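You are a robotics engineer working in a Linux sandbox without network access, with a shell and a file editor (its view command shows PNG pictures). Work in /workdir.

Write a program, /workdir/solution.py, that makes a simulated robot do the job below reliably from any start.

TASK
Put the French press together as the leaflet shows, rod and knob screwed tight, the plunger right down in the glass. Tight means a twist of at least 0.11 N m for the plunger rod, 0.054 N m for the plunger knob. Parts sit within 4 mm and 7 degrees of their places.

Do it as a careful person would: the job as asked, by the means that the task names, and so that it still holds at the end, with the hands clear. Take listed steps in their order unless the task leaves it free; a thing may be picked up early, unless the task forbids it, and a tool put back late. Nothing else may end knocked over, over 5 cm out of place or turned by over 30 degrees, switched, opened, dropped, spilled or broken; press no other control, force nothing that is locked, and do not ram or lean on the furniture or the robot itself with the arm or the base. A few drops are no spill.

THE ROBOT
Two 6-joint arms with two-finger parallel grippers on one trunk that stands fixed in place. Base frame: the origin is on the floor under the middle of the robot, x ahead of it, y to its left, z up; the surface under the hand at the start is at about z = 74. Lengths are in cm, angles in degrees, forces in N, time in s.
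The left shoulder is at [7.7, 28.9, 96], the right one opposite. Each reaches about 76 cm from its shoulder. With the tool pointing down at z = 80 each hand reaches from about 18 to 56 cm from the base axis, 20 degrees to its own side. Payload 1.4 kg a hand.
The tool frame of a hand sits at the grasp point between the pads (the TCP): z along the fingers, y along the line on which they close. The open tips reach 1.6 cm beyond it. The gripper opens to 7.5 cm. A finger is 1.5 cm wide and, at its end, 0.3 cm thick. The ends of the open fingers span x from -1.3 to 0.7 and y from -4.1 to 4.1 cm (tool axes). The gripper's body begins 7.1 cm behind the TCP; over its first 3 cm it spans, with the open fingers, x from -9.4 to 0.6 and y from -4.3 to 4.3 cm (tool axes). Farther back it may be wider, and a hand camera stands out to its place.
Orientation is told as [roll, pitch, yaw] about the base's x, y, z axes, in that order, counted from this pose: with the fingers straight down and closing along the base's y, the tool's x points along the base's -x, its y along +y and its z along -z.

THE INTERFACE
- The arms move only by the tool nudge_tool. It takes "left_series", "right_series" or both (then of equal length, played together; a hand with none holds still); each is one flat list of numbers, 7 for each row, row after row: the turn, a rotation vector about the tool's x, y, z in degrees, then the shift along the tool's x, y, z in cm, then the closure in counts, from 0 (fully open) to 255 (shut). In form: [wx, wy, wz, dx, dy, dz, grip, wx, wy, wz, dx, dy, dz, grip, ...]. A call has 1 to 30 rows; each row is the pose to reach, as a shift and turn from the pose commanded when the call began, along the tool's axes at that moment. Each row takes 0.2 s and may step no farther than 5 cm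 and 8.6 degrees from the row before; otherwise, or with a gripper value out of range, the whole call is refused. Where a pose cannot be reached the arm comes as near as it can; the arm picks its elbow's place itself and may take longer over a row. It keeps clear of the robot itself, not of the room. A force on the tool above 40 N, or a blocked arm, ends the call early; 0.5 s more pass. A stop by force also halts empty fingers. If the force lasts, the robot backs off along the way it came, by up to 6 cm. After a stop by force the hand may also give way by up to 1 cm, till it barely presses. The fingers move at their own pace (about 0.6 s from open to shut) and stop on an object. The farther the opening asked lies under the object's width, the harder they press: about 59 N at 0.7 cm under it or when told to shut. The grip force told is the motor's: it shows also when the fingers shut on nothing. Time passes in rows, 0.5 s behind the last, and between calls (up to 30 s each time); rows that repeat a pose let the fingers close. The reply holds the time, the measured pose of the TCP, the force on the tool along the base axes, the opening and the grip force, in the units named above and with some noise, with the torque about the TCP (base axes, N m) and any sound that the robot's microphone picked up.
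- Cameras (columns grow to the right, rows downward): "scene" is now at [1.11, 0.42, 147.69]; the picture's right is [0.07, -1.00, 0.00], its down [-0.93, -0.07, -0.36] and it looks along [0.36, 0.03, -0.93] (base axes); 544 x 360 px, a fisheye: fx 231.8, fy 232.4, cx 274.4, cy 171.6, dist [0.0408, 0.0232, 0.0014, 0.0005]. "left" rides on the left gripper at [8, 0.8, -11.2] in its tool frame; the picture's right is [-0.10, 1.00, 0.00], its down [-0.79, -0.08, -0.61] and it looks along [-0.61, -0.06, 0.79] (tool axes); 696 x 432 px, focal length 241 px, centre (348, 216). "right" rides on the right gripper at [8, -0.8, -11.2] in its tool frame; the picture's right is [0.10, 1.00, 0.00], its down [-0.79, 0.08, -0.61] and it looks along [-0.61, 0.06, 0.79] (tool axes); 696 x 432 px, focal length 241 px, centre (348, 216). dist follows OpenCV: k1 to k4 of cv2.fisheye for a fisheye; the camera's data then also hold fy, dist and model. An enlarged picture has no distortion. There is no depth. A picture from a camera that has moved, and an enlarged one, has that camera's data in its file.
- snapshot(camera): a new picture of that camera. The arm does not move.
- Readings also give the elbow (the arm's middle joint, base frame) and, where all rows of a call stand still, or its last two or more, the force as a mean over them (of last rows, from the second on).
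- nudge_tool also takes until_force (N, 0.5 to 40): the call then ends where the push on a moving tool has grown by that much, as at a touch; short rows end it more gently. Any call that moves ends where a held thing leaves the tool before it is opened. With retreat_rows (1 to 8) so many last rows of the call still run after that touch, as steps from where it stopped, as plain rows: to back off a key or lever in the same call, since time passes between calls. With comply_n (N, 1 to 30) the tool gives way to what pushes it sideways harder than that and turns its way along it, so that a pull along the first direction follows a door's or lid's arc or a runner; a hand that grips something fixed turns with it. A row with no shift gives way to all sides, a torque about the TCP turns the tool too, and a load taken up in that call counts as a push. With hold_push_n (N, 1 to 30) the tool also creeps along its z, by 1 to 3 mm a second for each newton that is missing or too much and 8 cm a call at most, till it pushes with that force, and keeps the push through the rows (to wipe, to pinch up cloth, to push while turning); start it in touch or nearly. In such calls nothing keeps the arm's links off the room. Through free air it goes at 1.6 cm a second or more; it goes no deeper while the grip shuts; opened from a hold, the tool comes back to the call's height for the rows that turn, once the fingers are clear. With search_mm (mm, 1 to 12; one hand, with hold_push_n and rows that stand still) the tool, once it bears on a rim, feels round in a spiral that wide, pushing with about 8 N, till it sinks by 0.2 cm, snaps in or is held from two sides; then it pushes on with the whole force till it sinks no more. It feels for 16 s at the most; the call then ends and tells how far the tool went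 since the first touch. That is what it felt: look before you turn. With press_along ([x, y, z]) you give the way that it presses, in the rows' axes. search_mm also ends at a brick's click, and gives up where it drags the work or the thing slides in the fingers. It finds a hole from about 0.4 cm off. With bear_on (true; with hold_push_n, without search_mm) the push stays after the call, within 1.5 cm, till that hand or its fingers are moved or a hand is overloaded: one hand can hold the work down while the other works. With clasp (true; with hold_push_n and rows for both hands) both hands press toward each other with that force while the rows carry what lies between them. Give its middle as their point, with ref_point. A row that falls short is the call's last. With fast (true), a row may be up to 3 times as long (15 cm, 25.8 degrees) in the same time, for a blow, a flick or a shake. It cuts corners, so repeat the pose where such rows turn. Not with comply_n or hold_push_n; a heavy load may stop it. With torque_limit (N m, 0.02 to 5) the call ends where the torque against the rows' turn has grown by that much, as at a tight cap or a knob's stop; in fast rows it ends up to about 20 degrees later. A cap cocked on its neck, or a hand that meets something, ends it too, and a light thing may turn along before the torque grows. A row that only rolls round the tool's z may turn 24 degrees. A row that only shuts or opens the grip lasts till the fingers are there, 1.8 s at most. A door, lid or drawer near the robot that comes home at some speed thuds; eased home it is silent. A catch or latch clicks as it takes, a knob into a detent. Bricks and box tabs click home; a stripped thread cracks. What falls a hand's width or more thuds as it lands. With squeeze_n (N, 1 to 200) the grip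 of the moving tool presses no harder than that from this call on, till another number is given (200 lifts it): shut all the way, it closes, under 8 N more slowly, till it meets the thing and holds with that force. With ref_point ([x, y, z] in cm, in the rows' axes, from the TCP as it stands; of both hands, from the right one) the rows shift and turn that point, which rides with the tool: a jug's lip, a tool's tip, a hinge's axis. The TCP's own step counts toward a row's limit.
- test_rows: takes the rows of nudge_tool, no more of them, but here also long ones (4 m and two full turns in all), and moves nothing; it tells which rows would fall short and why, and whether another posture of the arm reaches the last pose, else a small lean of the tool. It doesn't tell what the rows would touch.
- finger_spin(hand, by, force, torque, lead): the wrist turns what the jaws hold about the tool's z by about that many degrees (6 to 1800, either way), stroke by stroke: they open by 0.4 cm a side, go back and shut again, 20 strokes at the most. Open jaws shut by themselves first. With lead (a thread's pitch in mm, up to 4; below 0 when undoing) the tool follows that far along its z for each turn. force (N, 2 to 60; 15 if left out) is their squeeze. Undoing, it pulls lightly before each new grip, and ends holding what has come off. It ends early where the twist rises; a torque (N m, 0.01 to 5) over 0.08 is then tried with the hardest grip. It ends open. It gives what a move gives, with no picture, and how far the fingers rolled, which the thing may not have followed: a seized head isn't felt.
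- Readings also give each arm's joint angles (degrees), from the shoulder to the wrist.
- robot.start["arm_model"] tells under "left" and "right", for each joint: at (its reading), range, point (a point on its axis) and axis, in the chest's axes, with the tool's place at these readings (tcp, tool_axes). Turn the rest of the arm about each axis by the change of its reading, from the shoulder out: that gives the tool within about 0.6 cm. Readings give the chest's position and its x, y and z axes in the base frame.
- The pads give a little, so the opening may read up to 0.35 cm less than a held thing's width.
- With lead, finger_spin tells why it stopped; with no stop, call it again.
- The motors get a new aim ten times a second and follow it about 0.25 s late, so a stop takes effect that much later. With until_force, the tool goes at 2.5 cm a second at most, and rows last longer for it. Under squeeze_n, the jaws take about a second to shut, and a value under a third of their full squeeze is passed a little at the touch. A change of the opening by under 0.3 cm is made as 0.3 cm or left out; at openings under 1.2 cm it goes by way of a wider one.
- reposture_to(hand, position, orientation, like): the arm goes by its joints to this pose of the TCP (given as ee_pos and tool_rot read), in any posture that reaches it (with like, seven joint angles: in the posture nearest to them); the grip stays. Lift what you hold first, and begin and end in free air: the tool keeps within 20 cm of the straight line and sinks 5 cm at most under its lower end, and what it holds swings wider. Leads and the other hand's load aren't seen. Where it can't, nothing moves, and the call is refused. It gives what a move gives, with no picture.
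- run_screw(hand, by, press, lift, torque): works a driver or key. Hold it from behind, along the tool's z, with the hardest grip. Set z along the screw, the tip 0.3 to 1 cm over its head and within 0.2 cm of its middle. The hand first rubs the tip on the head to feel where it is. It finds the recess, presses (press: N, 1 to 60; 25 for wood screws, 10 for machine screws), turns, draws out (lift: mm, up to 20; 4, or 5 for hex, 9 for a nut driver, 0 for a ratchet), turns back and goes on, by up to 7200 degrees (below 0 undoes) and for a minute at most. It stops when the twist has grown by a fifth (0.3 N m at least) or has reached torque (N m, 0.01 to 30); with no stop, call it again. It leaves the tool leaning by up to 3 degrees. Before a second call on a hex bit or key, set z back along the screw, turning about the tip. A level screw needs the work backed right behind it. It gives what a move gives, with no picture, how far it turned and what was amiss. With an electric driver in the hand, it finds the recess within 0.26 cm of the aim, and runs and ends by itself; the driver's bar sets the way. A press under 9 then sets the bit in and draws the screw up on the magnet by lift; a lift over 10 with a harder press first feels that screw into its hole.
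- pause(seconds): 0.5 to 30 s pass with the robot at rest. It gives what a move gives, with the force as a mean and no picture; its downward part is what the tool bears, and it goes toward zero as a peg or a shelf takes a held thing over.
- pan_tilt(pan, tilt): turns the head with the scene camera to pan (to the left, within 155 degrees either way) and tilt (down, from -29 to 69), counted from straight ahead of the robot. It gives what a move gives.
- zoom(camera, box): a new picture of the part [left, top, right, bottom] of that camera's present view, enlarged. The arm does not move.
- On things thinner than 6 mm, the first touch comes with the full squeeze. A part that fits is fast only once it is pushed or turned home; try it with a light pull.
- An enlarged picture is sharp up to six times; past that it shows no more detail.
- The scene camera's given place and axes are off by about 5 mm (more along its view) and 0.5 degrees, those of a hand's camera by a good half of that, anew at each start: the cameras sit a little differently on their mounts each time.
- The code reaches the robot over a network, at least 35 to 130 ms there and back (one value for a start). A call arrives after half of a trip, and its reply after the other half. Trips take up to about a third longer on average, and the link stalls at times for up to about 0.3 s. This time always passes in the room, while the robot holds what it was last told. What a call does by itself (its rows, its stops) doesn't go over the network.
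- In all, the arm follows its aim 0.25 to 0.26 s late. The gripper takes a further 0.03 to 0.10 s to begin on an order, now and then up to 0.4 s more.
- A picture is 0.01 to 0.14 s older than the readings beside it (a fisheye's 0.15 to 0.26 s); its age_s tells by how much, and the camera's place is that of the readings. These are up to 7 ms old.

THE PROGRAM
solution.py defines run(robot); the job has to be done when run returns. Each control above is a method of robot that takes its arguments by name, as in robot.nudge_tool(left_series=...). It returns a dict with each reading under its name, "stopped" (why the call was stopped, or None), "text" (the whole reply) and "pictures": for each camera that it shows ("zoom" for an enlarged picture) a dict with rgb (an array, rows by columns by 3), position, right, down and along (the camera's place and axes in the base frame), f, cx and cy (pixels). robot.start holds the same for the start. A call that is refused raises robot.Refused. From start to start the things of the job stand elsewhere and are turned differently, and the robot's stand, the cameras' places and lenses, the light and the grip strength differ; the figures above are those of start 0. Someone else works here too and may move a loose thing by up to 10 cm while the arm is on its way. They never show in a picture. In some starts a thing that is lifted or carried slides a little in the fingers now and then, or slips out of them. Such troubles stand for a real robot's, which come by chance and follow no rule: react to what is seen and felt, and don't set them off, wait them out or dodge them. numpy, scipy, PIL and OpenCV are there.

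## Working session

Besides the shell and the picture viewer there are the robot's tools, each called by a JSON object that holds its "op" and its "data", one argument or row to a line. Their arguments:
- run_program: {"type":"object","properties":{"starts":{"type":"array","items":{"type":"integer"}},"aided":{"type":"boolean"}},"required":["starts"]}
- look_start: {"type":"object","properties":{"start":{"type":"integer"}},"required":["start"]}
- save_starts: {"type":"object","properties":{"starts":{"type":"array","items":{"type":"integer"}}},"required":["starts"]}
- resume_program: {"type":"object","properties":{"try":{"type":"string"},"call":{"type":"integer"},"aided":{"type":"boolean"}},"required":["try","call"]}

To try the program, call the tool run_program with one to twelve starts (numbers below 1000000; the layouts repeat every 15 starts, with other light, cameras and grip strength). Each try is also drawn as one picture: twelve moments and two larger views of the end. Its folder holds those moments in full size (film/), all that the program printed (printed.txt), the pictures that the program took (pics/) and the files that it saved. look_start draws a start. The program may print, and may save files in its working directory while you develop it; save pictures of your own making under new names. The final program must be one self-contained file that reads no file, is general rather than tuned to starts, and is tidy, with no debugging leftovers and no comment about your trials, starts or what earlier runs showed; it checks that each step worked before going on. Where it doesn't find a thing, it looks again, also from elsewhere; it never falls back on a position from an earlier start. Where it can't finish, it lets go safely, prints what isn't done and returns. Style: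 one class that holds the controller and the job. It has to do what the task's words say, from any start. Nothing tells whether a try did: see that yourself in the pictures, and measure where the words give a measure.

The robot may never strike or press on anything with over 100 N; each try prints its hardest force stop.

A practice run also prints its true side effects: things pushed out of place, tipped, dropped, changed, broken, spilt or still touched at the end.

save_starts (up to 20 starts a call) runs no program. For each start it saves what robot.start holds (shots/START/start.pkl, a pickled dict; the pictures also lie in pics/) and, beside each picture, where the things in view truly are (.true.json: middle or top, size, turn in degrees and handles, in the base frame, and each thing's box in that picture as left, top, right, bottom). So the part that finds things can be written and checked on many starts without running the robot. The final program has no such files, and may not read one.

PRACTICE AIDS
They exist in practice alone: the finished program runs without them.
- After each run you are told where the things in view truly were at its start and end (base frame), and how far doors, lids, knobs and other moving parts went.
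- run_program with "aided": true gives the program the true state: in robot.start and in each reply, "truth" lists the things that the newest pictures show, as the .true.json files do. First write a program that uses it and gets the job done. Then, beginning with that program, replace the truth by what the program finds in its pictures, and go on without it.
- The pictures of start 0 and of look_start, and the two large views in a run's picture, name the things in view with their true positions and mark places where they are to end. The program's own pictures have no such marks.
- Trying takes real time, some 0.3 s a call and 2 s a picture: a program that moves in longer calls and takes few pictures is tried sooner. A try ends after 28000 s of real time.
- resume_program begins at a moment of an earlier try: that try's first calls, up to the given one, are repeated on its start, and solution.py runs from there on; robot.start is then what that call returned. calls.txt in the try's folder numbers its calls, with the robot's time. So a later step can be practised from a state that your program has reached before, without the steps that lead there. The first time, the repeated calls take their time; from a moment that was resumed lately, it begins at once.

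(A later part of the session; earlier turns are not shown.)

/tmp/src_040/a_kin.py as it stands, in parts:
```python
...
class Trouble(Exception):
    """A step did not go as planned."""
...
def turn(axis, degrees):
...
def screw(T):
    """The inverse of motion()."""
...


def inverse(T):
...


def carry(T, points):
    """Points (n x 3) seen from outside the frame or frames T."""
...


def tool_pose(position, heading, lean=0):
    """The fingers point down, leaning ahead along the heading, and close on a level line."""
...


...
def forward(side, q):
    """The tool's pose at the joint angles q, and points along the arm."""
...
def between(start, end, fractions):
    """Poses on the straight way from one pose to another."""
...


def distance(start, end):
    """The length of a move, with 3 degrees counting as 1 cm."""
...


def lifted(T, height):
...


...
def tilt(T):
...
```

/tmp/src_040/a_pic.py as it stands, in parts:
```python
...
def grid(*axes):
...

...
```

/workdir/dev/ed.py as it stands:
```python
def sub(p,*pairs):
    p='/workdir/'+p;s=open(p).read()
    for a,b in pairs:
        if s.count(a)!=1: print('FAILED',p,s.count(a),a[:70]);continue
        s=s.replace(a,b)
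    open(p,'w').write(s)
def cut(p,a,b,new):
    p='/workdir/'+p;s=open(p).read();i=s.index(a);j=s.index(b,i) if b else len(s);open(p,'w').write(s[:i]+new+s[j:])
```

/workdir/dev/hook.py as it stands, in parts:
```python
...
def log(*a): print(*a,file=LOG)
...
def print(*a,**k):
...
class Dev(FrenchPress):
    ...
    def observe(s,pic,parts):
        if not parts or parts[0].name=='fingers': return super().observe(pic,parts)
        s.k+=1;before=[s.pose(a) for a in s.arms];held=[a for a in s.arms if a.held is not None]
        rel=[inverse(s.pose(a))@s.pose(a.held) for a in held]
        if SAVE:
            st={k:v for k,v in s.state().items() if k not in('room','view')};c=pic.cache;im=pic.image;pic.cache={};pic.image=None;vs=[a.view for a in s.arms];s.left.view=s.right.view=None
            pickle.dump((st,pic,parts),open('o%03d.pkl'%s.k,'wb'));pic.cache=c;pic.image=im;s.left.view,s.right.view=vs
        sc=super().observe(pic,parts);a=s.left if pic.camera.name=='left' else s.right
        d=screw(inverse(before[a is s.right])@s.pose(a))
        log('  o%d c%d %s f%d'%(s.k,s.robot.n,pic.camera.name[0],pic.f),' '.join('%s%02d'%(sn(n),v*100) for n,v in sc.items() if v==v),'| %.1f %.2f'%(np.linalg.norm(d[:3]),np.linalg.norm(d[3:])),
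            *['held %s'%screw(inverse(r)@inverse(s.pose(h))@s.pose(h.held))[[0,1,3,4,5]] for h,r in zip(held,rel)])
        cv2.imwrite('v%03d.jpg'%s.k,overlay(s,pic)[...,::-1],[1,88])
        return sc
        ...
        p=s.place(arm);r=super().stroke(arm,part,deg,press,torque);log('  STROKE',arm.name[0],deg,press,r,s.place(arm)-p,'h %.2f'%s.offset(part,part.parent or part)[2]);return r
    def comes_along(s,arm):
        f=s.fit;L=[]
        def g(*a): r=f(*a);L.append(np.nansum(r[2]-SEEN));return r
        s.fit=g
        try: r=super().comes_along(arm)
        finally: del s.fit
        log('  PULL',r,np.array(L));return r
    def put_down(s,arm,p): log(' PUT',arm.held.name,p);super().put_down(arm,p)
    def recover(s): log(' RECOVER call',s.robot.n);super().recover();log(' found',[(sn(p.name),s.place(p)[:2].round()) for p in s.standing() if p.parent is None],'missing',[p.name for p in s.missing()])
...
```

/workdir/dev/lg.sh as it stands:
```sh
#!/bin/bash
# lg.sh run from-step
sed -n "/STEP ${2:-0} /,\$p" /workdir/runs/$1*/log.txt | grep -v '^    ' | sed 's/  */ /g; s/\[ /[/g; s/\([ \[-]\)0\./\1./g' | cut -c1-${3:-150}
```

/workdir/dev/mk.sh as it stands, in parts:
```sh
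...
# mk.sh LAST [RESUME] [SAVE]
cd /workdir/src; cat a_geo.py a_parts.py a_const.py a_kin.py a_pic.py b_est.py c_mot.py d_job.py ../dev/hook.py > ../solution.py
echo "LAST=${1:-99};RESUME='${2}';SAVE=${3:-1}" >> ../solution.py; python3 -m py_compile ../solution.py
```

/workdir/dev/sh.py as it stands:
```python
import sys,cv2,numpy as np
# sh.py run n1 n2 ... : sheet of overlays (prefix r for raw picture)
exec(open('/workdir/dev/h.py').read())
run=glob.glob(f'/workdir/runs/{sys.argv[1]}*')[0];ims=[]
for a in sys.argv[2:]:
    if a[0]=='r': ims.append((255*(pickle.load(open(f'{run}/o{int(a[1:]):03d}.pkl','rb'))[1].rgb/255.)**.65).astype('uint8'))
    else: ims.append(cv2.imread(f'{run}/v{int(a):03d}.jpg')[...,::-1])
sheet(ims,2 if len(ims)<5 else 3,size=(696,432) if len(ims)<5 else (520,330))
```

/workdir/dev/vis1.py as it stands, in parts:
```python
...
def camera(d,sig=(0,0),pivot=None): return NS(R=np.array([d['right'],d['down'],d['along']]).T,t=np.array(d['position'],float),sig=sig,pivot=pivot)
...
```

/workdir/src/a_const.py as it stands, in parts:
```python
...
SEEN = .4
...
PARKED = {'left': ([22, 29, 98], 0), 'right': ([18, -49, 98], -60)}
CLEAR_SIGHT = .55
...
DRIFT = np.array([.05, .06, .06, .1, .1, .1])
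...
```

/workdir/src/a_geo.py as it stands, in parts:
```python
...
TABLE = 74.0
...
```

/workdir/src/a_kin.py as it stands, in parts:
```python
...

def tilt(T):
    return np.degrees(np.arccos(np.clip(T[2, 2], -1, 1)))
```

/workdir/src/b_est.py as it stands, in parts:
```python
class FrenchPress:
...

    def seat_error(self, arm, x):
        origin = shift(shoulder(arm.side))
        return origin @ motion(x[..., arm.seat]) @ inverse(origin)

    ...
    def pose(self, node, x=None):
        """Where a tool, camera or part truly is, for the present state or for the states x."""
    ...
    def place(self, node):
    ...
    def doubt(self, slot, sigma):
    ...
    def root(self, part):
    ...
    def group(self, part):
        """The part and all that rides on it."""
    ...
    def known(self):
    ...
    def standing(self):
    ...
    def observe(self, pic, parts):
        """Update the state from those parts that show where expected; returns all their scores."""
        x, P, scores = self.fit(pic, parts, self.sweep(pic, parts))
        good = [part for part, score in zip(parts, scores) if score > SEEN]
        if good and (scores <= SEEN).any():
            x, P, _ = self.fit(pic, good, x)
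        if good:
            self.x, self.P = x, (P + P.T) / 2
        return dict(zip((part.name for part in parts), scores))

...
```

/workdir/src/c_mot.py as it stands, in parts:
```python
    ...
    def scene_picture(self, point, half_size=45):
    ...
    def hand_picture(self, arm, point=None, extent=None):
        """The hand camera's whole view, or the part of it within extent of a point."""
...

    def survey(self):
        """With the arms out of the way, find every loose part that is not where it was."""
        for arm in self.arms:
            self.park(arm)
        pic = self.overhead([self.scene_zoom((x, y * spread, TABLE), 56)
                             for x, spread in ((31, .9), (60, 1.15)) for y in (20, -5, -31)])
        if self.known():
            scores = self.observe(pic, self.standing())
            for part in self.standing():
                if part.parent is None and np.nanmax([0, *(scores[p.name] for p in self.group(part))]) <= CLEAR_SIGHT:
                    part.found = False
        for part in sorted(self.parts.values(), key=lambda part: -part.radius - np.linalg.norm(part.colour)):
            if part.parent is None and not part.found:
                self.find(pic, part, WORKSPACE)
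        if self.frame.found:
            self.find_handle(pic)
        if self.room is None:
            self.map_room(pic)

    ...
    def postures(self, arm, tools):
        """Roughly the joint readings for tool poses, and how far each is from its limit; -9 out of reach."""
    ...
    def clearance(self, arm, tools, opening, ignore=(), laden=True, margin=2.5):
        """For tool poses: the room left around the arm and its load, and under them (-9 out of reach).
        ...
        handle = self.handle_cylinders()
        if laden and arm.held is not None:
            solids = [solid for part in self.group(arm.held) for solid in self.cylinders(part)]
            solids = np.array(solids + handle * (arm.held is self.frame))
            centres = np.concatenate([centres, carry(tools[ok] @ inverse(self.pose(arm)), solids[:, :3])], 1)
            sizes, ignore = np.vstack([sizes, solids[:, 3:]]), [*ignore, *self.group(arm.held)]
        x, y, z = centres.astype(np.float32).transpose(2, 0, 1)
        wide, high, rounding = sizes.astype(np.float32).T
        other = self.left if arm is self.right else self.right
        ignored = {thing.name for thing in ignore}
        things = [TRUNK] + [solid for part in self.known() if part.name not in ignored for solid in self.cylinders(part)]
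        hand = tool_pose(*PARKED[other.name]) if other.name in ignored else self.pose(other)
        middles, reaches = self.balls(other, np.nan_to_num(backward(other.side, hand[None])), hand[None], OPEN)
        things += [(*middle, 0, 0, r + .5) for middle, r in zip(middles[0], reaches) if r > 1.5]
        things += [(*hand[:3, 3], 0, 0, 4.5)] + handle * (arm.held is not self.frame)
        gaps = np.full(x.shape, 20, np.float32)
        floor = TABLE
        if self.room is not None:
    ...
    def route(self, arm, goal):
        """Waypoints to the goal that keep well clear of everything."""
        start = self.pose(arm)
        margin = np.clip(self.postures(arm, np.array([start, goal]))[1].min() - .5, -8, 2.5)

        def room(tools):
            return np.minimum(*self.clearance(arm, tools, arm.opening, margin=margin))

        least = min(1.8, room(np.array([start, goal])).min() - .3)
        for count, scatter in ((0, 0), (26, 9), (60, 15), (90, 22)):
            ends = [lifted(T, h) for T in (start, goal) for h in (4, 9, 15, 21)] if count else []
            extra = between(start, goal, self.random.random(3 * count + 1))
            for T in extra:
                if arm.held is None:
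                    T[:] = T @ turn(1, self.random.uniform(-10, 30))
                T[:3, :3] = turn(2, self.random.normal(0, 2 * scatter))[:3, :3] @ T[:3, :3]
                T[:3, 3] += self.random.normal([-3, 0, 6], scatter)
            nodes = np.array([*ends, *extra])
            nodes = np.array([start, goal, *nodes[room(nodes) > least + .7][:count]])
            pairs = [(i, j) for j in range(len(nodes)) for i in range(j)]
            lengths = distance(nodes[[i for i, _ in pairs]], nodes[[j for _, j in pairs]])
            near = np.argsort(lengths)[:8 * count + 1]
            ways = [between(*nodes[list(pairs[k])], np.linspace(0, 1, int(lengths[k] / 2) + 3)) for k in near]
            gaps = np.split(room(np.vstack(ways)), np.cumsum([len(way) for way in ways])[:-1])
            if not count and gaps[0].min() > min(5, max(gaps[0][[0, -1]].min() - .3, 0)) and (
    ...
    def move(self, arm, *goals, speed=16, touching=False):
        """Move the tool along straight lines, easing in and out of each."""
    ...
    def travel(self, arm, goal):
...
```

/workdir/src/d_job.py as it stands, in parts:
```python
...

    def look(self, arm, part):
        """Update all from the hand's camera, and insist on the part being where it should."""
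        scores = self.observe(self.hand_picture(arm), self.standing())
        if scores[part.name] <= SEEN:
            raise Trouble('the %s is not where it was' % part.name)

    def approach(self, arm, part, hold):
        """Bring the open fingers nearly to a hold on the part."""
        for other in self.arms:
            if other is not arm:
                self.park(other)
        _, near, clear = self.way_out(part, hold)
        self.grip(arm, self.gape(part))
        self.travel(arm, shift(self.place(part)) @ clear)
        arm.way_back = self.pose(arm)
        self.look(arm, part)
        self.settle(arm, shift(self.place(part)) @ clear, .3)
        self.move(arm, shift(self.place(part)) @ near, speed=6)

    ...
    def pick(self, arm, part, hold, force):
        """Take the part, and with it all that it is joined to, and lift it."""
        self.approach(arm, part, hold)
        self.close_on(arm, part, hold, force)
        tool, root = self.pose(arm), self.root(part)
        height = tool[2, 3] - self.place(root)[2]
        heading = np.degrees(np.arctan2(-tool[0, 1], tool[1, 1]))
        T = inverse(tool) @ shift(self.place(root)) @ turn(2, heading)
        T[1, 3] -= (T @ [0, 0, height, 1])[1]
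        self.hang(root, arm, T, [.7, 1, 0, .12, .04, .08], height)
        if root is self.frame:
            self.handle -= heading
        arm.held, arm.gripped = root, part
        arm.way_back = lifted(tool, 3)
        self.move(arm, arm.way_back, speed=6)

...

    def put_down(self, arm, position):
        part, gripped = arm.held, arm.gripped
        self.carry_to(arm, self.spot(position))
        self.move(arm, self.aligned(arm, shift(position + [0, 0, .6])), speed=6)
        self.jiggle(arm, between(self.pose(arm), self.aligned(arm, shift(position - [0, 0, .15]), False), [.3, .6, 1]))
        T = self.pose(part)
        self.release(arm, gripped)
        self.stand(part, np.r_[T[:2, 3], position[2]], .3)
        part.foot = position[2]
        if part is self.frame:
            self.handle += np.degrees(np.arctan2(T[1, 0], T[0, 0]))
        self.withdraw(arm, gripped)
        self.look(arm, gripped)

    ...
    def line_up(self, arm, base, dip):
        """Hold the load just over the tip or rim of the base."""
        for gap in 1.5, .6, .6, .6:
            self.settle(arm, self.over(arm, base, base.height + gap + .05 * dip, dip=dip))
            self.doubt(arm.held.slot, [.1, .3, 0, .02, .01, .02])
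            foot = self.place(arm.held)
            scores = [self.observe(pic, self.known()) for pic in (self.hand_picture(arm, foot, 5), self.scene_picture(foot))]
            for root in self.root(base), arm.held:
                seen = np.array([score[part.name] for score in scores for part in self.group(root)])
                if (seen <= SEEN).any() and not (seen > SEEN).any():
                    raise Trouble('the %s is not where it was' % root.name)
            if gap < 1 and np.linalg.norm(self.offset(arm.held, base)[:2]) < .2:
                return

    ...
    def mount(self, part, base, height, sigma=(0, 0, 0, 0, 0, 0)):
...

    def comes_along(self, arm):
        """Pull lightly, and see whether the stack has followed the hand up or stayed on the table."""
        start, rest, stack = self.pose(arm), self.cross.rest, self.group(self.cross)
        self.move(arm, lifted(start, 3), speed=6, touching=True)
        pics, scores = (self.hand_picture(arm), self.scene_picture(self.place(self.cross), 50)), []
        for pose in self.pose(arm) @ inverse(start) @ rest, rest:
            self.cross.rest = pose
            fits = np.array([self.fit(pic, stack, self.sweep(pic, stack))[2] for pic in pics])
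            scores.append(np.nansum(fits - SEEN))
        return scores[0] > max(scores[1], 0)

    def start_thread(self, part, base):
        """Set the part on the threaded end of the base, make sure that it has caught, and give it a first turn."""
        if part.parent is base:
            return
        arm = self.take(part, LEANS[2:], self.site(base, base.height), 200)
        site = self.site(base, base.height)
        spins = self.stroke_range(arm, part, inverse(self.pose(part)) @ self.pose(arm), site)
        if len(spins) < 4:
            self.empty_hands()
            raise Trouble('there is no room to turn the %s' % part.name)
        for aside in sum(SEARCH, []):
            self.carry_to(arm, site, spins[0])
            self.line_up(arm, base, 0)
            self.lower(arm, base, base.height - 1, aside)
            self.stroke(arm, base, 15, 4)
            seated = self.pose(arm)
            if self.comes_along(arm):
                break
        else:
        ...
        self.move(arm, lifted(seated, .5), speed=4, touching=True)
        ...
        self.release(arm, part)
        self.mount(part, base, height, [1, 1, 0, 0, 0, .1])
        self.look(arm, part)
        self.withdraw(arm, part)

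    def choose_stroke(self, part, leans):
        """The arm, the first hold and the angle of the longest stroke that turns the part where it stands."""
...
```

{"op": "run_program", "data": {
  "starts": [1,2,3,4],
  "aided": true
}}

```text
start 1: the program ran to its end; ended at 2452 s after 1090 calls; force stops 0; side effects: none; picture: runs/042_start1/film.png
truly, at the start (base frame, cm): press frame middle [62.6, 16.8, 78.4], turned 28.0 degrees; glass beaker middle [48.9, 2.6, 80.1], turned 124.0 degrees; cross plate middle [59.3, -10.8, 75.8], turned -100.0 degrees; silver mesh middle [43.8, 30.6, 76.2], turned -91.0 degrees; red spacer middle [43.6, 21.6, 76.2], turned -91.0 degrees; gold mesh middle [34.8, 30.8, 76.2], turned -91.0 degrees; spiral plate middle [34.6, 21.8, 76.3], turned -91.0 degrees; splash guard middle [37.9, -29.3, 75.2], turned -130.0 degrees; copper lid middle [40.7, -9.9, 75.3], turned 9.0 degrees; guide bush middle [52.2, -22.3, 74.4], turned 160.0 degrees; plunger rod middle [50.2, 26.0, 83.1], turned 179.0 degrees; plunger knob middle [42.9, -20.2, 75.5], turned 80.0 degrees; price sign middle [38.0, -47.0, 77.0], turned -86.0 degrees; drying board middle [41.7, 26.2, 75.3], turned -91.0 degrees; slate middle [54.0, -46.0, 74.7], turned -90.0 degrees
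truly, at the end (base frame, cm): press frame middle [62.7, 16.7, 78.4], turned 25.0 degrees; glass beaker middle [60.5, 15.7, 80.5], turned -156.0 degrees; splash guard middle [60.5, 15.7, 86.6], turned -17.0 degrees; copper lid middle [60.5, 15.7, 88.2], turned 70.0 degrees; guide bush middle [60.5, 15.7, 90.0], turned -97.0 degrees; plunger rod middle [60.5, 15.7, 85.7], turned -116.0 degrees; plunger knob middle [60.5, 15.7, 94.7], turned -134.0 degrees; price sign middle [38.0, -47.0, 77.0], turned -86.0 degrees; drying board middle [41.7, 26.2, 75.3], turned -91.0 degrees; slate middle [54.0, -46.0, 74.7], turned -90.0 degrees

start 2: the program ran to its end; ended at 1981 s after 903 calls; force stops 0; side effects: none; picture: runs/042_start2/film.png
truly, at the start (base frame, cm): press frame middle [49.5, -20.0, 78.4], turned 126.0 degrees; glass beaker middle [58.0, -33.9, 80.1], turned -109.0 degrees; cross plate middle [39.5, 16.4, 75.8], turned 128.0 degrees; silver mesh middle [62.0, 24.7, 76.2], turned -103.0 degrees; red spacer middle [59.9, 16.0, 76.2], turned -103.0 degrees; gold mesh middle [53.3, 26.8, 76.2], turned -103.0 degrees; spiral plate middle [51.2, 18.1, 76.3], turned -103.0 degrees; splash guard middle [51.2, -2.9, 75.2], turned -71.0 degrees; copper lid middle [69.6, -23.2, 75.3], turned -42.0 degrees; guide bush middle [34.2, -19.6, 74.4], turned -99.0 degrees; plunger rod middle [67.3, 18.8, 83.1], turned 167.0 degrees; plunger knob middle [38.1, -11.1, 75.5], turned 24.0 degrees; drying board middle [59.0, 20.8, 75.3], turned -103.0 degrees
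truly, at the end (base frame, cm): press frame middle [49.7, -20.2, 78.4], turned 129.0 degrees; glass beaker middle [51.3, -22.1, 80.5], turned -154.0 degrees; cross plate middle [51.3, -22.1, 76.6], turned -47.0 degrees; silver mesh middle [51.3, -22.1, 75.8], turned 89.0 degrees; red spacer middle [51.3, -22.1, 76.2], turned 52.0 degrees; gold mesh middle [51.3, -22.1, 76.6], turned 118.0 degrees; spiral plate middle [51.3, -22.1, 77.1], turned 73.0 degrees; splash guard middle [51.3, -22.1, 86.6], turned -169.0 degrees; copper lid middle [51.3, -22.1, 88.2], turned -119.0 degrees; guide bush middle [51.3, -22.1, 90.0], turned 174.0 degrees; plunger rod middle [51.3, -22.1, 85.7], turned 31.0 degrees; plunger knob middle [51.3, -22.1, 94.7], turned -66.0 degrees; price sign middle [38.0, -57.0, 77.0], turned -86.0 degrees; slate middle [54.0, -56.0, 74.7], turned -90.0 degrees; drying board middle [59.0, 20.8, 75.3], turned -103.0 degrees

start 3: the program ran to its end; ended at 1721 s after 736 calls; force stops 0; side effects: none; picture: runs/042_start3/film.png
truly, at the start (base frame, cm): press frame middle [57.8, -4.6, 78.4], turned -144.0 degrees; glass beaker middle [49.7, -23.9, 80.1], turned -59.0 degrees; cross plate middle [62.3, -26.3, 75.8], turned 56.0 degrees; silver mesh middle [55.4, 26.4, 76.2], turned -86.0 degrees; red spacer middle [56.0, 17.4, 76.2], turned -86.0 degrees; gold mesh middle [46.4, 25.7, 76.2], turned -86.0 degrees; spiral plate middle [47.0, 16.8, 76.3], turned -86.0 degrees; splash guard middle [31.4, -23.2, 75.2], turned -71.0 degrees; copper lid middle [36.4, 1.1, 75.3], turned 96.0 degrees; guide bush middle [46.1, -11.2, 74.4], turned 26.0 degrees; plunger rod middle [62.2, 22.3, 83.1], turned -176.0 degrees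; plunger knob middle [29.3, -14.4, 75.5], turned -153.0 degrees; price sign middle [33.0, -57.0, 77.0], turned -86.0 degrees; drying board middle [53.7, 21.7, 75.3], turned -86.0 degrees; slate middle [49.0, -56.0, 74.7], turned -90.0 degrees
truly, at the end (base frame, cm): press frame middle [58.1, -4.5, 78.4], turned -147.0 degrees; glass beaker middle [60.2, -3.2, 80.5], turned -37.0 degrees; cross plate middle [60.2, -3.2, 76.6], turned 41.0 degrees; silver mesh middle [60.2, -3.2, 75.8], turned -163.0 degrees; red spacer middle [60.2, -3.2, 76.2], turned 16.0 degrees; gold mesh middle [60.2, -3.2, 76.6], turned -95.0 degrees; spiral plate middle [60.2, -3.2, 77.1], turned -81.0 degrees; splash guard middle [60.2, -3.2, 86.6], turned -74.0 degrees; copper lid middle [60.2, -3.2, 88.2], turned 51.0 degrees; guide bush middle [60.2, -3.2, 90.0], turned 5.0 degrees; plunger rod middle [60.2, -3.2, 85.7], turned 158.0 degrees; plunger knob middle [60.2, -3.2, 94.7], turned -107.0 degrees; price sign middle [33.0, -57.0, 77.0], turned -86.0 degrees; slate middle [49.0, -56.0, 74.7], turned -90.0 degrees; drying board middle [53.7, 21.7, 75.3], turned -86.0 degrees

start 4: the program ran to its end; ended at 2853 s after 1515 calls; force stops 0; side effects: fp knob is still touched; picture: runs/042_start4/film.png
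truly, at the start (base frame, cm): press frame middle [69.0, -14.8, 78.4], turned 74.0 degrees; glass beaker middle [49.3, -25.8, 80.1], turned -71.0 degrees; cross plate middle [63.2, -3.1, 75.8], turned -3.0 degrees; silver mesh middle [52.4, 24.9, 76.2], turned -120.0 degrees; red spacer middle [48.0, 17.1, 76.2], turned -120.0 degrees; gold mesh middle [44.6, 29.4, 76.2], turned -120.0 degrees; spiral plate middle [40.2, 21.6, 76.3], turned -120.0 degrees; splash guard middle [52.1, -6.8, 75.2], turned 19.0 degrees; copper lid middle [50.4, -40.3, 75.3], turned -46.0 degrees; guide bush middle [31.5, -10.6, 74.4], turned 101.0 degrees; plunger rod middle [55.8, 17.8, 83.1], turned 150.0 degrees; plunger knob middle [42.8, -16.3, 75.5], turned -121.0 degrees; drying board middle [48.5, 22.0, 75.3], turned -120.0 degrees
truly, at the end (base frame, cm): press frame middle [69.0, -14.8, 78.4], turned 74.0 degrees; glass beaker middle [49.3, -25.8, 80.1], turned -71.0 degrees; cross plate middle [36.6, 4.1, 75.8], turned -45.0 degrees; silver mesh middle [36.6, 4.1, 75.0], turned 130.0 degrees; red spacer middle [36.6, 4.0, 75.4], turned -66.0 degrees; gold mesh middle [36.6, 4.1, 75.8], turned 167.0 degrees; spiral plate middle [36.6, 4.1, 76.3], turned 167.0 degrees; splash guard middle [36.6, 4.1, 79.0], turned 31.0 degrees; copper lid middle [36.6, 4.1, 80.6], turned 2.0 degrees; guide bush middle [36.7, 4.1, 82.4], turned 116.0 degrees; plunger rod middle [36.6, 4.1, 84.9], turned 161.0 degrees; plunger knob middle [37.0, 4.8, 97.6], turned -25.0 degrees; drying board middle [48.5, 22.0, 75.3], turned -120.0 degrees
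failed at step 12 <run_path>.Trouble: it went wrong 5 times
```

```bash
cd /workdir; python3 dev/sum.py 042; grep -h PULL runs/042*/log.txt | sed 's/  */ /g' | head -24; dev/lg.sh 042_start4 12 130 | head -32
```

```text
042_start1 1:r32 2:l0x3 3:l0 4:l0 5:l0 6:l16 7:s10 9:r24x3 10:l16l16 11:r16x7 12:r24 13:s16 15:l56x25 16:l66 rel [275.0, 342.0] t 2443.3
   10  c396 stopped in row 6 (left hand): the held thing left the tool; the commanded pose is now the measured one
   10 >> the left arm was stopped (stopped in row 6 (left hand): the held thing left the tool; the commanded pose is
   15  settle [-0.11 0.02 0.44] 5
   15  settle [-0.06 -0.07 0.44] 4
   15 >> the cross plate does not go onto the glass beaker.
   15 >> the cross plate sticks in the glass beaker.
   15 >> the cross plate sticks in the glass beaker.
042_start2 1:l0 2:l24 3:l24 4:l0 5:l0 6:l48x5s6 7:s12 9:r16 10:r48 11:r16x3 12:r16 13:s17 15:r64x2 16:r72 rel [78.0, 263.0] t 1970.3
   7 >> the plunger rod is not where it was.
   7 >> the plunger rod is not where it was.
   7 >> the plunger rod is not where it was.
   8  settle [-0.09 0.15 -0.36] 1
042_start3 1:r24 2:l0 3:l0 4:l0 5:l0 6:l40 7:s16 9:r8 10:r8 11:r0 12:l16 13:s12 15:r48x2 16:r72 rel [117.0, 95.0] t 1707.9
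   7 >> there is no clear way for the right hand.
   13 >> there is no clear way for the right hand.
042_start4 1:l48 2:l0 3:l0 4:l0 5:l0 6:l24 7:s10 9:r24x2 10:r24 11:l8 12:r24x60s60 rel [207.0, 72.0] t 1015.7
   3  settle [ 0.16 -0. 0.36] 1
   12 >> the plunger knob does not catch on the plunger rod.
   12 >> the plunger knob does not catch on the plunger rod.
   12 >> the plunger knob does not catch on the plunger rod.
   12 >> the plunger knob does not catch on the plunger rod.
   12 >> the plunger knob does not catch on the plunger rod.
 PULL True [1.63 1.26 1.53 1.28]
 PULL True [1.19 3. 0.46 2.41]
 PULL False [0. 0.66 0. 1.5 ]
 PULL False [0. 1.24 0. 1.47]
 PULL False [0. 0.58 0. 1.28]
 PULL False [0. 1.29 0. 1.34]
 PULL True [0. 1.19 0. 1.16]
 PULL True [2.34 2.87 1.75 2.74]
 PULL True [0.41 1.03 0. 1.1 ]
 PULL True [2.61 0.43 2.17 0.42]
 PULL True [1.13 1.37 0.75 1.3 ]
 PULL False [-0.16 1.32 0.96 2.7 ]
 PULL False [0.16 1.44 1.01 2.7 ]
 PULL False [0.27 2.41 1.03 2.78]
 PULL False [0.2 2.34 1.02 2.8 ]
 PULL False [0.13 1.41 0.98 2.83]
 PULL False [-0.06 2.47 1.03 2.83]
 PULL False [0.24 2.52 1.04 2.87]
 PULL False [0.04 1.36 1.08 2.84]
 PULL False [-0.07 2.36 1.05 2.8 ]
 PULL False [-0.03 2.41 1.07 2.81]
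 PULL False [-0.11 2.27 1.01 2.82]
 PULL False [-0.16 2.43 1.05 2.73]
 PULL False [-0.12 1.26 1.08 2.77]
STEP 12 call 437 t 1015.7
 pick right plunger knob lean 24 q [20. 31. 120. 5. 89. -2.]
 o112 c442 r f240 cro65 sil75 red77 gol74 spi67 rod77 gua58 lid56 bus82 kno71 gla55 | .2 .24
 o113 c445 r f240 cro62 sil73 red76 gol75 spi67 gua60 lid57 bus76 kno73 gla48 | .1 .05
 width 2.6 55.6
 o114 c452 r f240 rod74 gua75 lid68 bus79 | .2 .09 held [. -. -. -. .]
 o115 c452 r f240 kno79 | .0 .01 held [-.01 1.91 -.12 .01 .08]
 o116 c456 r f666 rod72 kno70 | .2 .13 held [-.17 -.47 -.09 -.01 .02]
 o117 c456 s f1352 cro40 sil71 red63 gol71 spi78 rod77 gua70 lid72 bus81 | .3 .16 held [. .02 -. . . ]
 o118 c460 r f664 rod72 kno73 | .1 .08 held [.01 -.21 -.05 -. .04]
 o119 c460 s f1352 cro34 sil73 red67 gol69 spi80 rod82 gua74 lid72 bus78 | .0 .00 held [. . -. . .]
 LOWER [0 0] [.31 .36 .41]
 STROKE r 15 4 False [-.13 -.15 .02] h 2.55
 PULL False [-.16 1.32 .96 2.7 ]
 o120 c469 r f240 rod70 lid71 bus75 | .2 .02 held [-.01 -. . -. -. ]
 o121 c469 r f240 kno76 | .0 .00 held [.06 .2 .01 -. .02]
 o122 c472 r f664 rod76 kno72 | .1 .10 held [.01 -.13 -.07 -. .02]
 o123 c472 s f1351 cro43 sil85 red64 gol77 spi80 rod82 gua65 lid73 bus75 | .3 .19 held [. -. -. . .]
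 o124 c476 r f659 rod79 kno74 | .1 .06 held [-.01 -.14 -.04 -. .03]
 o125 c476 s f1352 cro49 sil82 red75 gol78 spi77 rod82 gua70 lid71 bus74 | .0 .01 held [-. . -. -. .]
 LOWER [0 0] [.06 .32 .53]
 STROKE r 15 4 False [-.14 -.17 -.02] h 2.55
 PULL False [.16 1.44 1.01 2.7 ]
 o126 c485 r f240 rod68 lid72 bus81 | .1 .03 held [-. -. . -. -.]
 o127 c485 r f240 kno75 | .0 .00 held [.06 -.06 .03 . .01]
 o128 c491 r f658 rod79 kno72 | .1 .03 held [-.03 .08 -.05 -. .01]
 o129 c491 s f1351 cro44 sil83 red61 gol77 spi80 rod81 gua66 lid73 bus78 | .0 .03 held [-. . -. -. .]
 o130 c494 r f658 rod80 kno74 | .0 .04 held [-.09 -.15 -.02 -. .01]
 o131 c494 s f1352 cro50 sil80 red71 gol81 spi75 rod81 gua69 lid71 bus76 | .0 .01 held [-. . -. -. .]
 LOWER [.2 . ] [.24 .14 .56]
 STROKE r 15 4 False [-.11 -.35 .07] h 2.55
 PULL False [.27 2.41 1.03 2.78]
```

```bash
cd /workdir; python3 dev/sh.py 042_start4 115 118 119 130; dev/lg.sh 042_start2 6 120 | sed '/STEP 8/q' | grep -v '^ o.* s f' | head -64 | cut -c1-100 | tail -42
```

```text
 o64 c220 l f600 rod83 gua81 | .0 .02 held [-.14 .37 -.09 -.03 -.01]
 o66 c226 l f596 rod82 gua79 | .1 .07 held [-.06 .03 . -.01 -.01]
 LOWER [.2 . ] [.42 -.43 .08]
 STROKE l 15 4 False [-.28 -.02 .09] h .00
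 PULL False [. .58 . 1.28]
 o68 c235 l f240 gua84 lid86 fra79 | .1 .07 held [-. . -. -. .]
 o69 c235 l f240 rod66 | .0 .00 held [.19 .61 -.15 .04 -.04]
 o70 c240 l f590 rod79 gua81 | .1 .04 held [-.14 .39 -.1 -.03 -.02]
 o72 c244 l f587 rod82 gua79 | .2 .15 held [-.04 -.01 . -.01 -.01]
 o74 c250 l f587 rod81 gua79 | .1 .11 held [-.03 -.05 .01 -.01 -.01]
 o76 c256 l f587 rod82 gua81 | .0 .01 held [-.01 -.02 .01 -. -.01]
 LOWER [-.2 . ] [.29 .07 -.12]
 STROKE l 15 4 False [-.39 .17 -.28] h .00
 PULL False [. 1.29 . 1.34]
 o78 c265 l f240 gua85 lid84 fra78 | .1 .01 held [-. . . . -.]
 o79 c265 l f240 rod70 | .0 .00 held [.05 -.18 .07 .01 -.02]
 o80 c271 l f590 rod82 gua80 | .1 .04 held [-.11 -.34 .09 -.03 .01]
 o82 c277 l f594 rod83 gua80 | .0 .02 held [-.02 -. . -. -. ]
 LOWER [. .2] [.15 .17 -.48]
 STROKE l 15 4 False [-.03 .03 .06] h .00
 PULL True [. 1.19 . 1.16]
 STROKE l 142.5 4 False [.95 -.54 .07] h .00
 o84 c291 l f240 rod77 bus84 kno66 gla56 fra76 | .3 .06
 err red[-.89 -.81 -. ] gol[-.89 -.81 -. ] spi[-.89 -.81 -. ] rod[-1.01 -.84 -.04] [('spi', [76.0, 7
STEP 7 call 292 t 577.9
 o85 c298 r f240 cro30 red35 gol34 spi33 rod32 bus72 kno81 | .4 .15
>> Trying again: the plunger rod is not where it was.
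 RECOVER call 298
 found [('cro', array([37., -2.])), ('gua', array([51., -3.])), ('lid', array([69., -23.])), ('bus',
 o87 c315 r f240 cro63 sil58 red53 gol49 spi60 rod45 kno46 | .8 .35
 o88 c318 r f240 cro59 sil60 red53 gol46 spi61 rod37 gua30 kno47 | .0 .01
>> Trying again: the plunger rod is not where it was.
 RECOVER call 318
 found [('cro', array([37., -2.])), ('gua', array([51., -3.])), ('lid', array([69., -23.])), ('bus',
 o90 c334 r f240 cro69 sil53 red44 gol44 spi60 rod50 kno49 | .2 .04
 settle [.04 .22 .22] 1
 o91 c337 r f240 cro62 sil68 red52 gol48 spi59 rod36 gua33 kno50 | .0 .03
>> Trying again: the plunger rod is not where it was.
 RECOVER call 337
 found [('cro', array([37., -2.])), ('gua', array([51., -3.])), ('lid', array([69., -23.])), ('bus',
 o93 c352 r f240 cro56 sil38 red40 gol47 spi61 rod48 kno38 | .1 .13
 o94 c355 r f240 cro63 sil52 red58 gol54 spi62 rod45 kno40 | .2 .03
```

View /tmp/a.png

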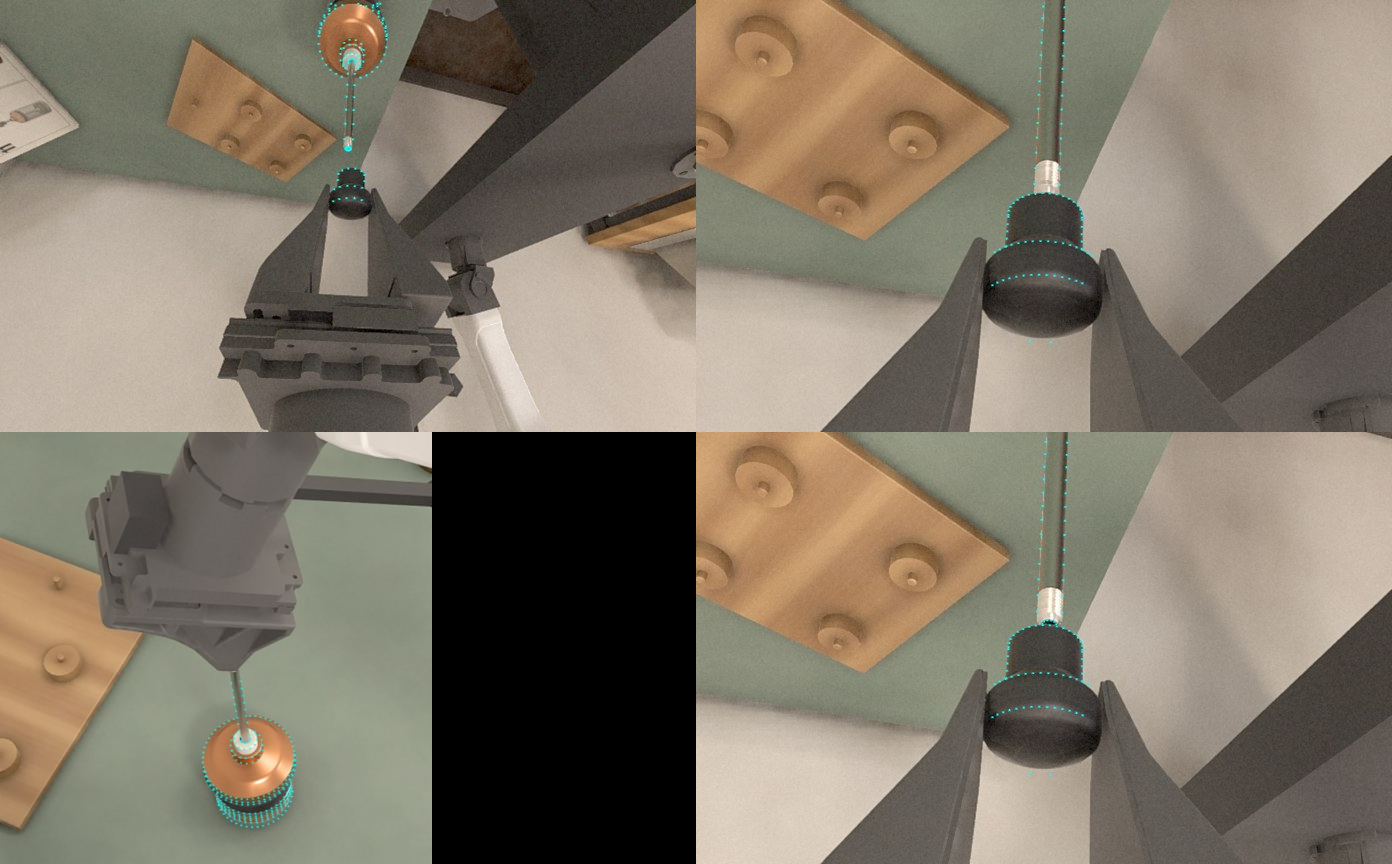

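```bash
cd /workdir; python3 - <<'E'
exec(open('/workdir/dev/ed.py').read())
sub('src/a_kin.py',("def tilt(T):\n    return np.degrees(np.arccos(np.clip(T[2, 2], -1, 1)))","def tilt(T):\n    return np.degrees(np.arccos(np.clip(T[2, 2], -1, 1)))\n\n\ndef heading_of(T):\n    return np.degrees(np.arctan2(-T[..., 0, 1], T[..., 1, 1]))"))
sub('src/b_est.py',("    def seat_error(self","    def other(self, arm):\n        return self.left if arm is self.right else self.right\n\n    def seat_error(self"),
 ("        if good:\n            self.x, self.P = x","        if (scores > SEEN + .1).any():\n            self.x, self.P = x"))
sub('src/c_mot.py',("        other = self.left if arm is self.right else self.right\n","        other = self.other(arm)\n"),
 ("    def survey(self):",'''    def watch(self, arm, point):
        """Turn a parked hand so that its camera sees the point past its fingers; tells whether it can."""
        position, heading = PARKED[arm.name]
        turns = grid(heading + np.arange(-90, 121, 10), [0, 15, 30, 45])
        goals = np.array([self.pose(arm), *tool_pose(position, *turns.T)])
        x, y, z = carry(inverse(goals @ arm.camera.rest), point[None])[:, 0].T
        across, down = abs(x) / np.maximum(z, .1), y / np.maximum(z, .1)
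        good = (across < 1.1) & (abs(down) < .62) & ((across > .75) | (down < -.3))
        good &= self.clearance(arm, goals, arm.opening)[0] > 3
        best = np.argmin(np.where(good, distance(goals[0], goals), np.inf))
        if best:
            self.travel(arm, goals[best])
        return good.any()

    def views(self, arm, point, extent):
        """Pictures of a point from the other hand, the head and the hand itself."""
        other = self.other(arm)
        aside = [self.hand_picture(other, point, 2 * extent)] if self.watch(other, point) else []
        return aside + [self.scene_picture(point), self.hand_picture(arm, point, extent)]

    def survey(self):'''),
 ("        margin = np.clip(self.postures(arm, np.array([start, goal]))[1].min() - .5, -8, 2.5)\n","        q, spare = self.postures(arm, np.array([start, goal]))\n        margin = np.clip(spare.min() - .5, -8, 2.5)\n"),
 ("""            extra = between(start, goal, self.random.random(3 * count + 1))
            for T in extra:
                if arm.held is None:
                    T[:] = T @ turn(1, self.random.uniform(-10, 30))
                T[:3, :3] = turn(2, self.random.normal(0, 2 * scatter))[:3, :3] @ T[:3, :3]
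""","""            shares = self.random.random(3 * count + 1)
            extra = between(start, goal, shares)
            for T, heading in zip(extra, heading_of(forward(arm.side, q[0] + np.outer(shares, q[1] - q[0]))[0])):
                if arm.held is None:
                    T[:] = T @ turn(1, self.random.uniform(-10, 30))
                T[:3, :3] = turn(2, self.random.normal(heading - heading_of(T), 2 * scatter))[:3, :3] @ T[:3, :3]
"""),("((0, 0), (26, 9), (60, 15), (90, 22))","((0, 0), (26, 9), (60, 15), (90, 22), (140, 12))"))
sub('src/d_job.py',("        heading = np.degrees(np.arctan2(-tool[0, 1], tool[1, 1]))\n","        heading = heading_of(tool)\n"),
 ("self.handle += np.degrees(np.arctan2(T[1, 0], T[0, 0]))","self.handle += heading_of(T)"),
 ("""            foot = self.place(arm.held)
            scores = [self.observe(pic, self.known()) for pic in (self.hand_picture(arm, foot, 5), self.scene_picture(foot))]
""","""            self.doubt(arm.zeros, DRIFT)
            scores = [self.observe(pic, self.known()) for pic in self.views(arm, self.place(arm.held), 5)]
"""),
 ("""        self.mount(part, base, height, [1, 1, 0, 0, 0, .1])
""","""        self.mount(part, base, height, [1, 1, 0, 0, 0, .1])
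        self.doubt(self.cross.slot, [0, 0, 0, .4, .4, 0])
        for pic in self.views(arm, self.place(part), 8)[:-1]:
            self.observe(pic, self.standing())
"""))
cut('src/d_job.py',"    def look(self","    def approach(",'''    def look(self, arm, part):
        """Update all from the hand's camera, and insist on the part being about where it should."""
        pic = self.hand_picture(arm)
        scores = [self.observe(pic, self.standing())[part.name]]
        if not scores[0] > CLEAR_SIGHT:
            self.doubt(arm.zeros, 4 * DRIFT)
            self.doubt(self.root(part).slot, [0, 0, 0, .4, .4, 0])
            scores += [self.observe(view, self.standing())[part.name] for view in (self.scene_picture(self.place(part)), pic)]
        if not np.isnan(scores).all() and np.nanmax(scores) <= SEEN + .05:
            raise Trouble('the %s is not where it was' % part.name)

''')
cut('src/d_job.py',"    def comes_along(self","    def start_thread(",'''    def comes_along(self, arm):
        """Pull lightly, and see whether the stack follows the hand up."""
        start = self.pose(arm)
        self.move(arm, lifted(start, 3), speed=6, touching=True)
        half = (self.place(arm)[2] - start[2, 3]) / 2
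        pics = self.views(arm, self.place(self.cross) + [0, 0, 4], 12)
        state = self.x.copy(), self.P.copy()
        self.x[self.cross.slot.stop - 1] += half
        self.doubt(self.cross.slot, [1, 1, 0, .2, .2, half])
        for pic in pics:
            self.observe(pic, self.group(self.cross))
        height = self.place(self.cross)[2] - TABLE
        self.x, self.P = state
        return height > 1.1 * half

''')
cut('dev/hook.py',"    def comes_along(s","    def put_down(s","""    def comes_along(s,arm):
        f=s.observe;L=[]
        def g(*a): r=f(*a);L.append(s.place(s.cross)[2]-74);return r
        s.observe=g
        try: r=super().comes_along(arm)
        finally: del s.observe
        log('  PULL',r,np.array(L));return r
""")
sub('dev/hook.py',("st={k:v for k,v in s.state().items() if k not in('room','view')}","st={k:v for k,v in s.state().items() if k not in('room','view','observe')}"),
 ("*['held %s'%screw(inverse(r)@inverse(s.pose(h))@s.pose(h.held))[[0,1,3,4,5]] for h,r in zip(held,rel)])","*['load %s'%(s.place(h.held)-s.place(s.near_base(h))-r) for h,r in zip(held,rel)])"),
 ("rel=[inverse(s.pose(a))@s.pose(a.held) for a in held]","rel=[s.place(a.held)-s.place(s.near_base(a)) for a in held]"),
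 ("    k=0\n","    k=0\n    def near_base(s,a): return min([p for p in s.standing() if p.parent is None],key=lambda p:np.linalg.norm((s.place(p)-s.place(a))[:2]))\n"))
sub('dev/sum.py',("e=re.findall(r'rel \\[.*',L);print(d.split('/')[-1],' '.join(out),e[-1] if e else '',","e=[int(float(x)) for x in re.findall(r'rel \\[([\\d.]*)',L)];print(d.split('/')[-1],' '.join(out),'rod',[(e[7]-x+180)%360-180 for x in e[8:9]+e[13:14]],"))
E
python3 dev/sum.py 042 0; dev/lg.sh 042_start1 15 | grep -E 'LOWER|SINK|>>|pick' | cut -c1-60 | paste - - - | head -14;  dev/mk.sh 13 /workdir/runs/042_start4/s12.pkl
```

```text
042_start1 1:r32 2:l0x3 3:l0 4:l0 5:l0 6:l16 7:s10 9:r24x3 10:l16l16 11:r16x7 12:r24 13:s16 15:l56x25 16:l66 rod [20, 31] t 2443.3

042_start2 1:l0 2:l24 3:l24 4:l0 5:l0 6:l48x5s6 7:s12 9:r16 10:r48 11:r16x3 12:r16 13:s17 15:r64x2 16:r72 rod [18, 32] t 1970.3

042_start3 1:r24 2:l0 3:l0 4:l0 5:l0 6:l40 7:s16 9:r8 10:r8 11:r0 12:l16 13:s12 15:r48x2 16:r72 rod [21, 26] t 1707.9

042_start4 1:l48 2:l0 3:l0 4:l0 5:l0 6:l24 7:s10 9:r24x2 10:r24 11:l8 12:r24x60s60 rod [17] t 1015.7

 pick left plunger knob lean 56 q [43. -3. 132. -5. 89. -1.]	 LOWER [.2 . ] [1.67 -1.13 1.02]	 LOWER [.2 . ] [1.67 -1.13 1.16]
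 LOWER [.4 . ] [1.14 -.38 1.2 ]	 LOWER [. .] [1.55 -.56 1.21]	 LOWER [.2 .2] [1.42 -.8 1.23]
 LOWER [.2 -.2] [1.53 -1.06 1.25]	 LOWER [.58 . ] [1.38 -.72 1.29]	 LOWER [-.18 . ] [2.2 -1.39 1.2 ]
 LOWER [.42 .28] [1.28 -.75 1.17]	 LOWER [-.02 .28] [1.95 -1.13 1.16]	 LOWER [-.02 -.28] [1.66 -1.43 1.14]
 LOWER [.42 -.28] [1.39 -1.33 1.18]	>> Trying again: the cross plate does not go onto the glass 	 LOWER [.2 . ] [1.55 -1.38 1.26]
 LOWER [.2 . ] [2.03 -1. 1.38]	 LOWER [.4 . ] [1.5 -.82 1.35]	 LOWER [. .] [-.14 -.31 -.87]
 SINK 7.7 of 9.0 [-1.2 .5 1.1]	 SINK .0 of 1.3 [-.6 .3 .7]	 SINK .0 of 1.3 [-1.6 .5 . ]
>> Trying again: the cross plate sticks in the glass beaker.	 LOWER [.2 . ] [1.88 -.72 1.35]	 LOWER [.2 . ] [1.69 -.94 1.3 ]
 LOWER [.4 . ] [1.93 -.44 1.3 ]	 LOWER [. .] [2.53 -.53 1.25]	 LOWER [.2 .2] [1.51 -.92 1.21]
 LOWER [.2 -.2] [1.13 -.85 1.26]	 LOWER [.58 . ] [-.29 -.06 -.74]	 SINK 7.8 of 9.1 [.3 -.1 1.8]
 SINK .0 of 1.3 [-.8 .7 .2]	 SINK -.0 of 1.3 [.8 -.4 .7]	>> Trying again: the cross plate sticks in the glass beaker.
 LOWER [.2 . ] [1.27 -.64 .14]	 LOWER [.2 . ] [.4 -.18 -.43]	 SINK 10.5 of 11.0 [.2 .6 -.3]
 pick left glass beaker lean 66 q [13. 14. 153. -44. 48. -24	 LOWER [.2 . ] [-.23 .02 -.98]	 SINK 5.2 of 6.3 [.9 -.5 -3. ]
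 SINK .9 of 1.2 [.5 -.4 -2.2]		
```

{"op": "resume_program", "data": {
  "try": "042_start4",
  "call": 437,
  "aided": true
}}

```text
start 4: the program ran to its end; ended at 1108 s after 49 calls; force stops 0; side effects: none; picture: runs/043_start4/film.png
truly, at the start (base frame, cm): press frame middle [69.0, -14.8, 78.4], turned 74.0 degrees; glass beaker middle [49.3, -25.8, 80.1], turned -71.0 degrees; cross plate middle [63.2, -3.1, 75.8], turned -3.0 degrees; silver mesh middle [52.4, 24.9, 76.2], turned -120.0 degrees; red spacer middle [48.0, 17.1, 76.2], turned -120.0 degrees; gold mesh middle [44.6, 29.4, 76.2], turned -120.0 degrees; spiral plate middle [40.2, 21.6, 76.3], turned -120.0 degrees; splash guard middle [52.1, -6.8, 75.2], turned 19.0 degrees; copper lid middle [50.4, -40.3, 75.3], turned -46.0 degrees; guide bush middle [31.5, -10.6, 74.4], turned 101.0 degrees; plunger rod middle [55.8, 17.8, 83.1], turned 150.0 degrees; plunger knob middle [42.8, -16.3, 75.5], turned -121.0 degrees; drying board middle [48.5, 22.0, 75.3], turned -120.0 degrees
truly, at the end (base frame, cm): press frame middle [69.0, -14.8, 78.4], turned 74.0 degrees; glass beaker middle [49.3, -25.8, 80.1], turned -71.0 degrees; cross plate middle [35.7, 2.4, 75.8], turned -41.0 degrees; silver mesh middle [35.7, 2.4, 75.0], turned 134.0 degrees; red spacer middle [35.7, 2.4, 75.4], turned -62.0 degrees; gold mesh middle [35.7, 2.4, 75.8], turned 172.0 degrees; spiral plate middle [35.7, 2.4, 76.3], turned 172.0 degrees; splash guard middle [35.7, 2.4, 79.0], turned 33.0 degrees; copper lid middle [35.7, 2.4, 80.6], turned 5.0 degrees; guide bush middle [35.7, 2.3, 82.4], turned 105.0 degrees; plunger rod middle [35.7, 2.4, 84.9], turned 165.0 degrees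; plunger knob middle [35.7, 2.4, 94.5], turned -151.0 degrees; drying board middle [48.5, 22.0, 75.3], turned -120.0 degrees
```

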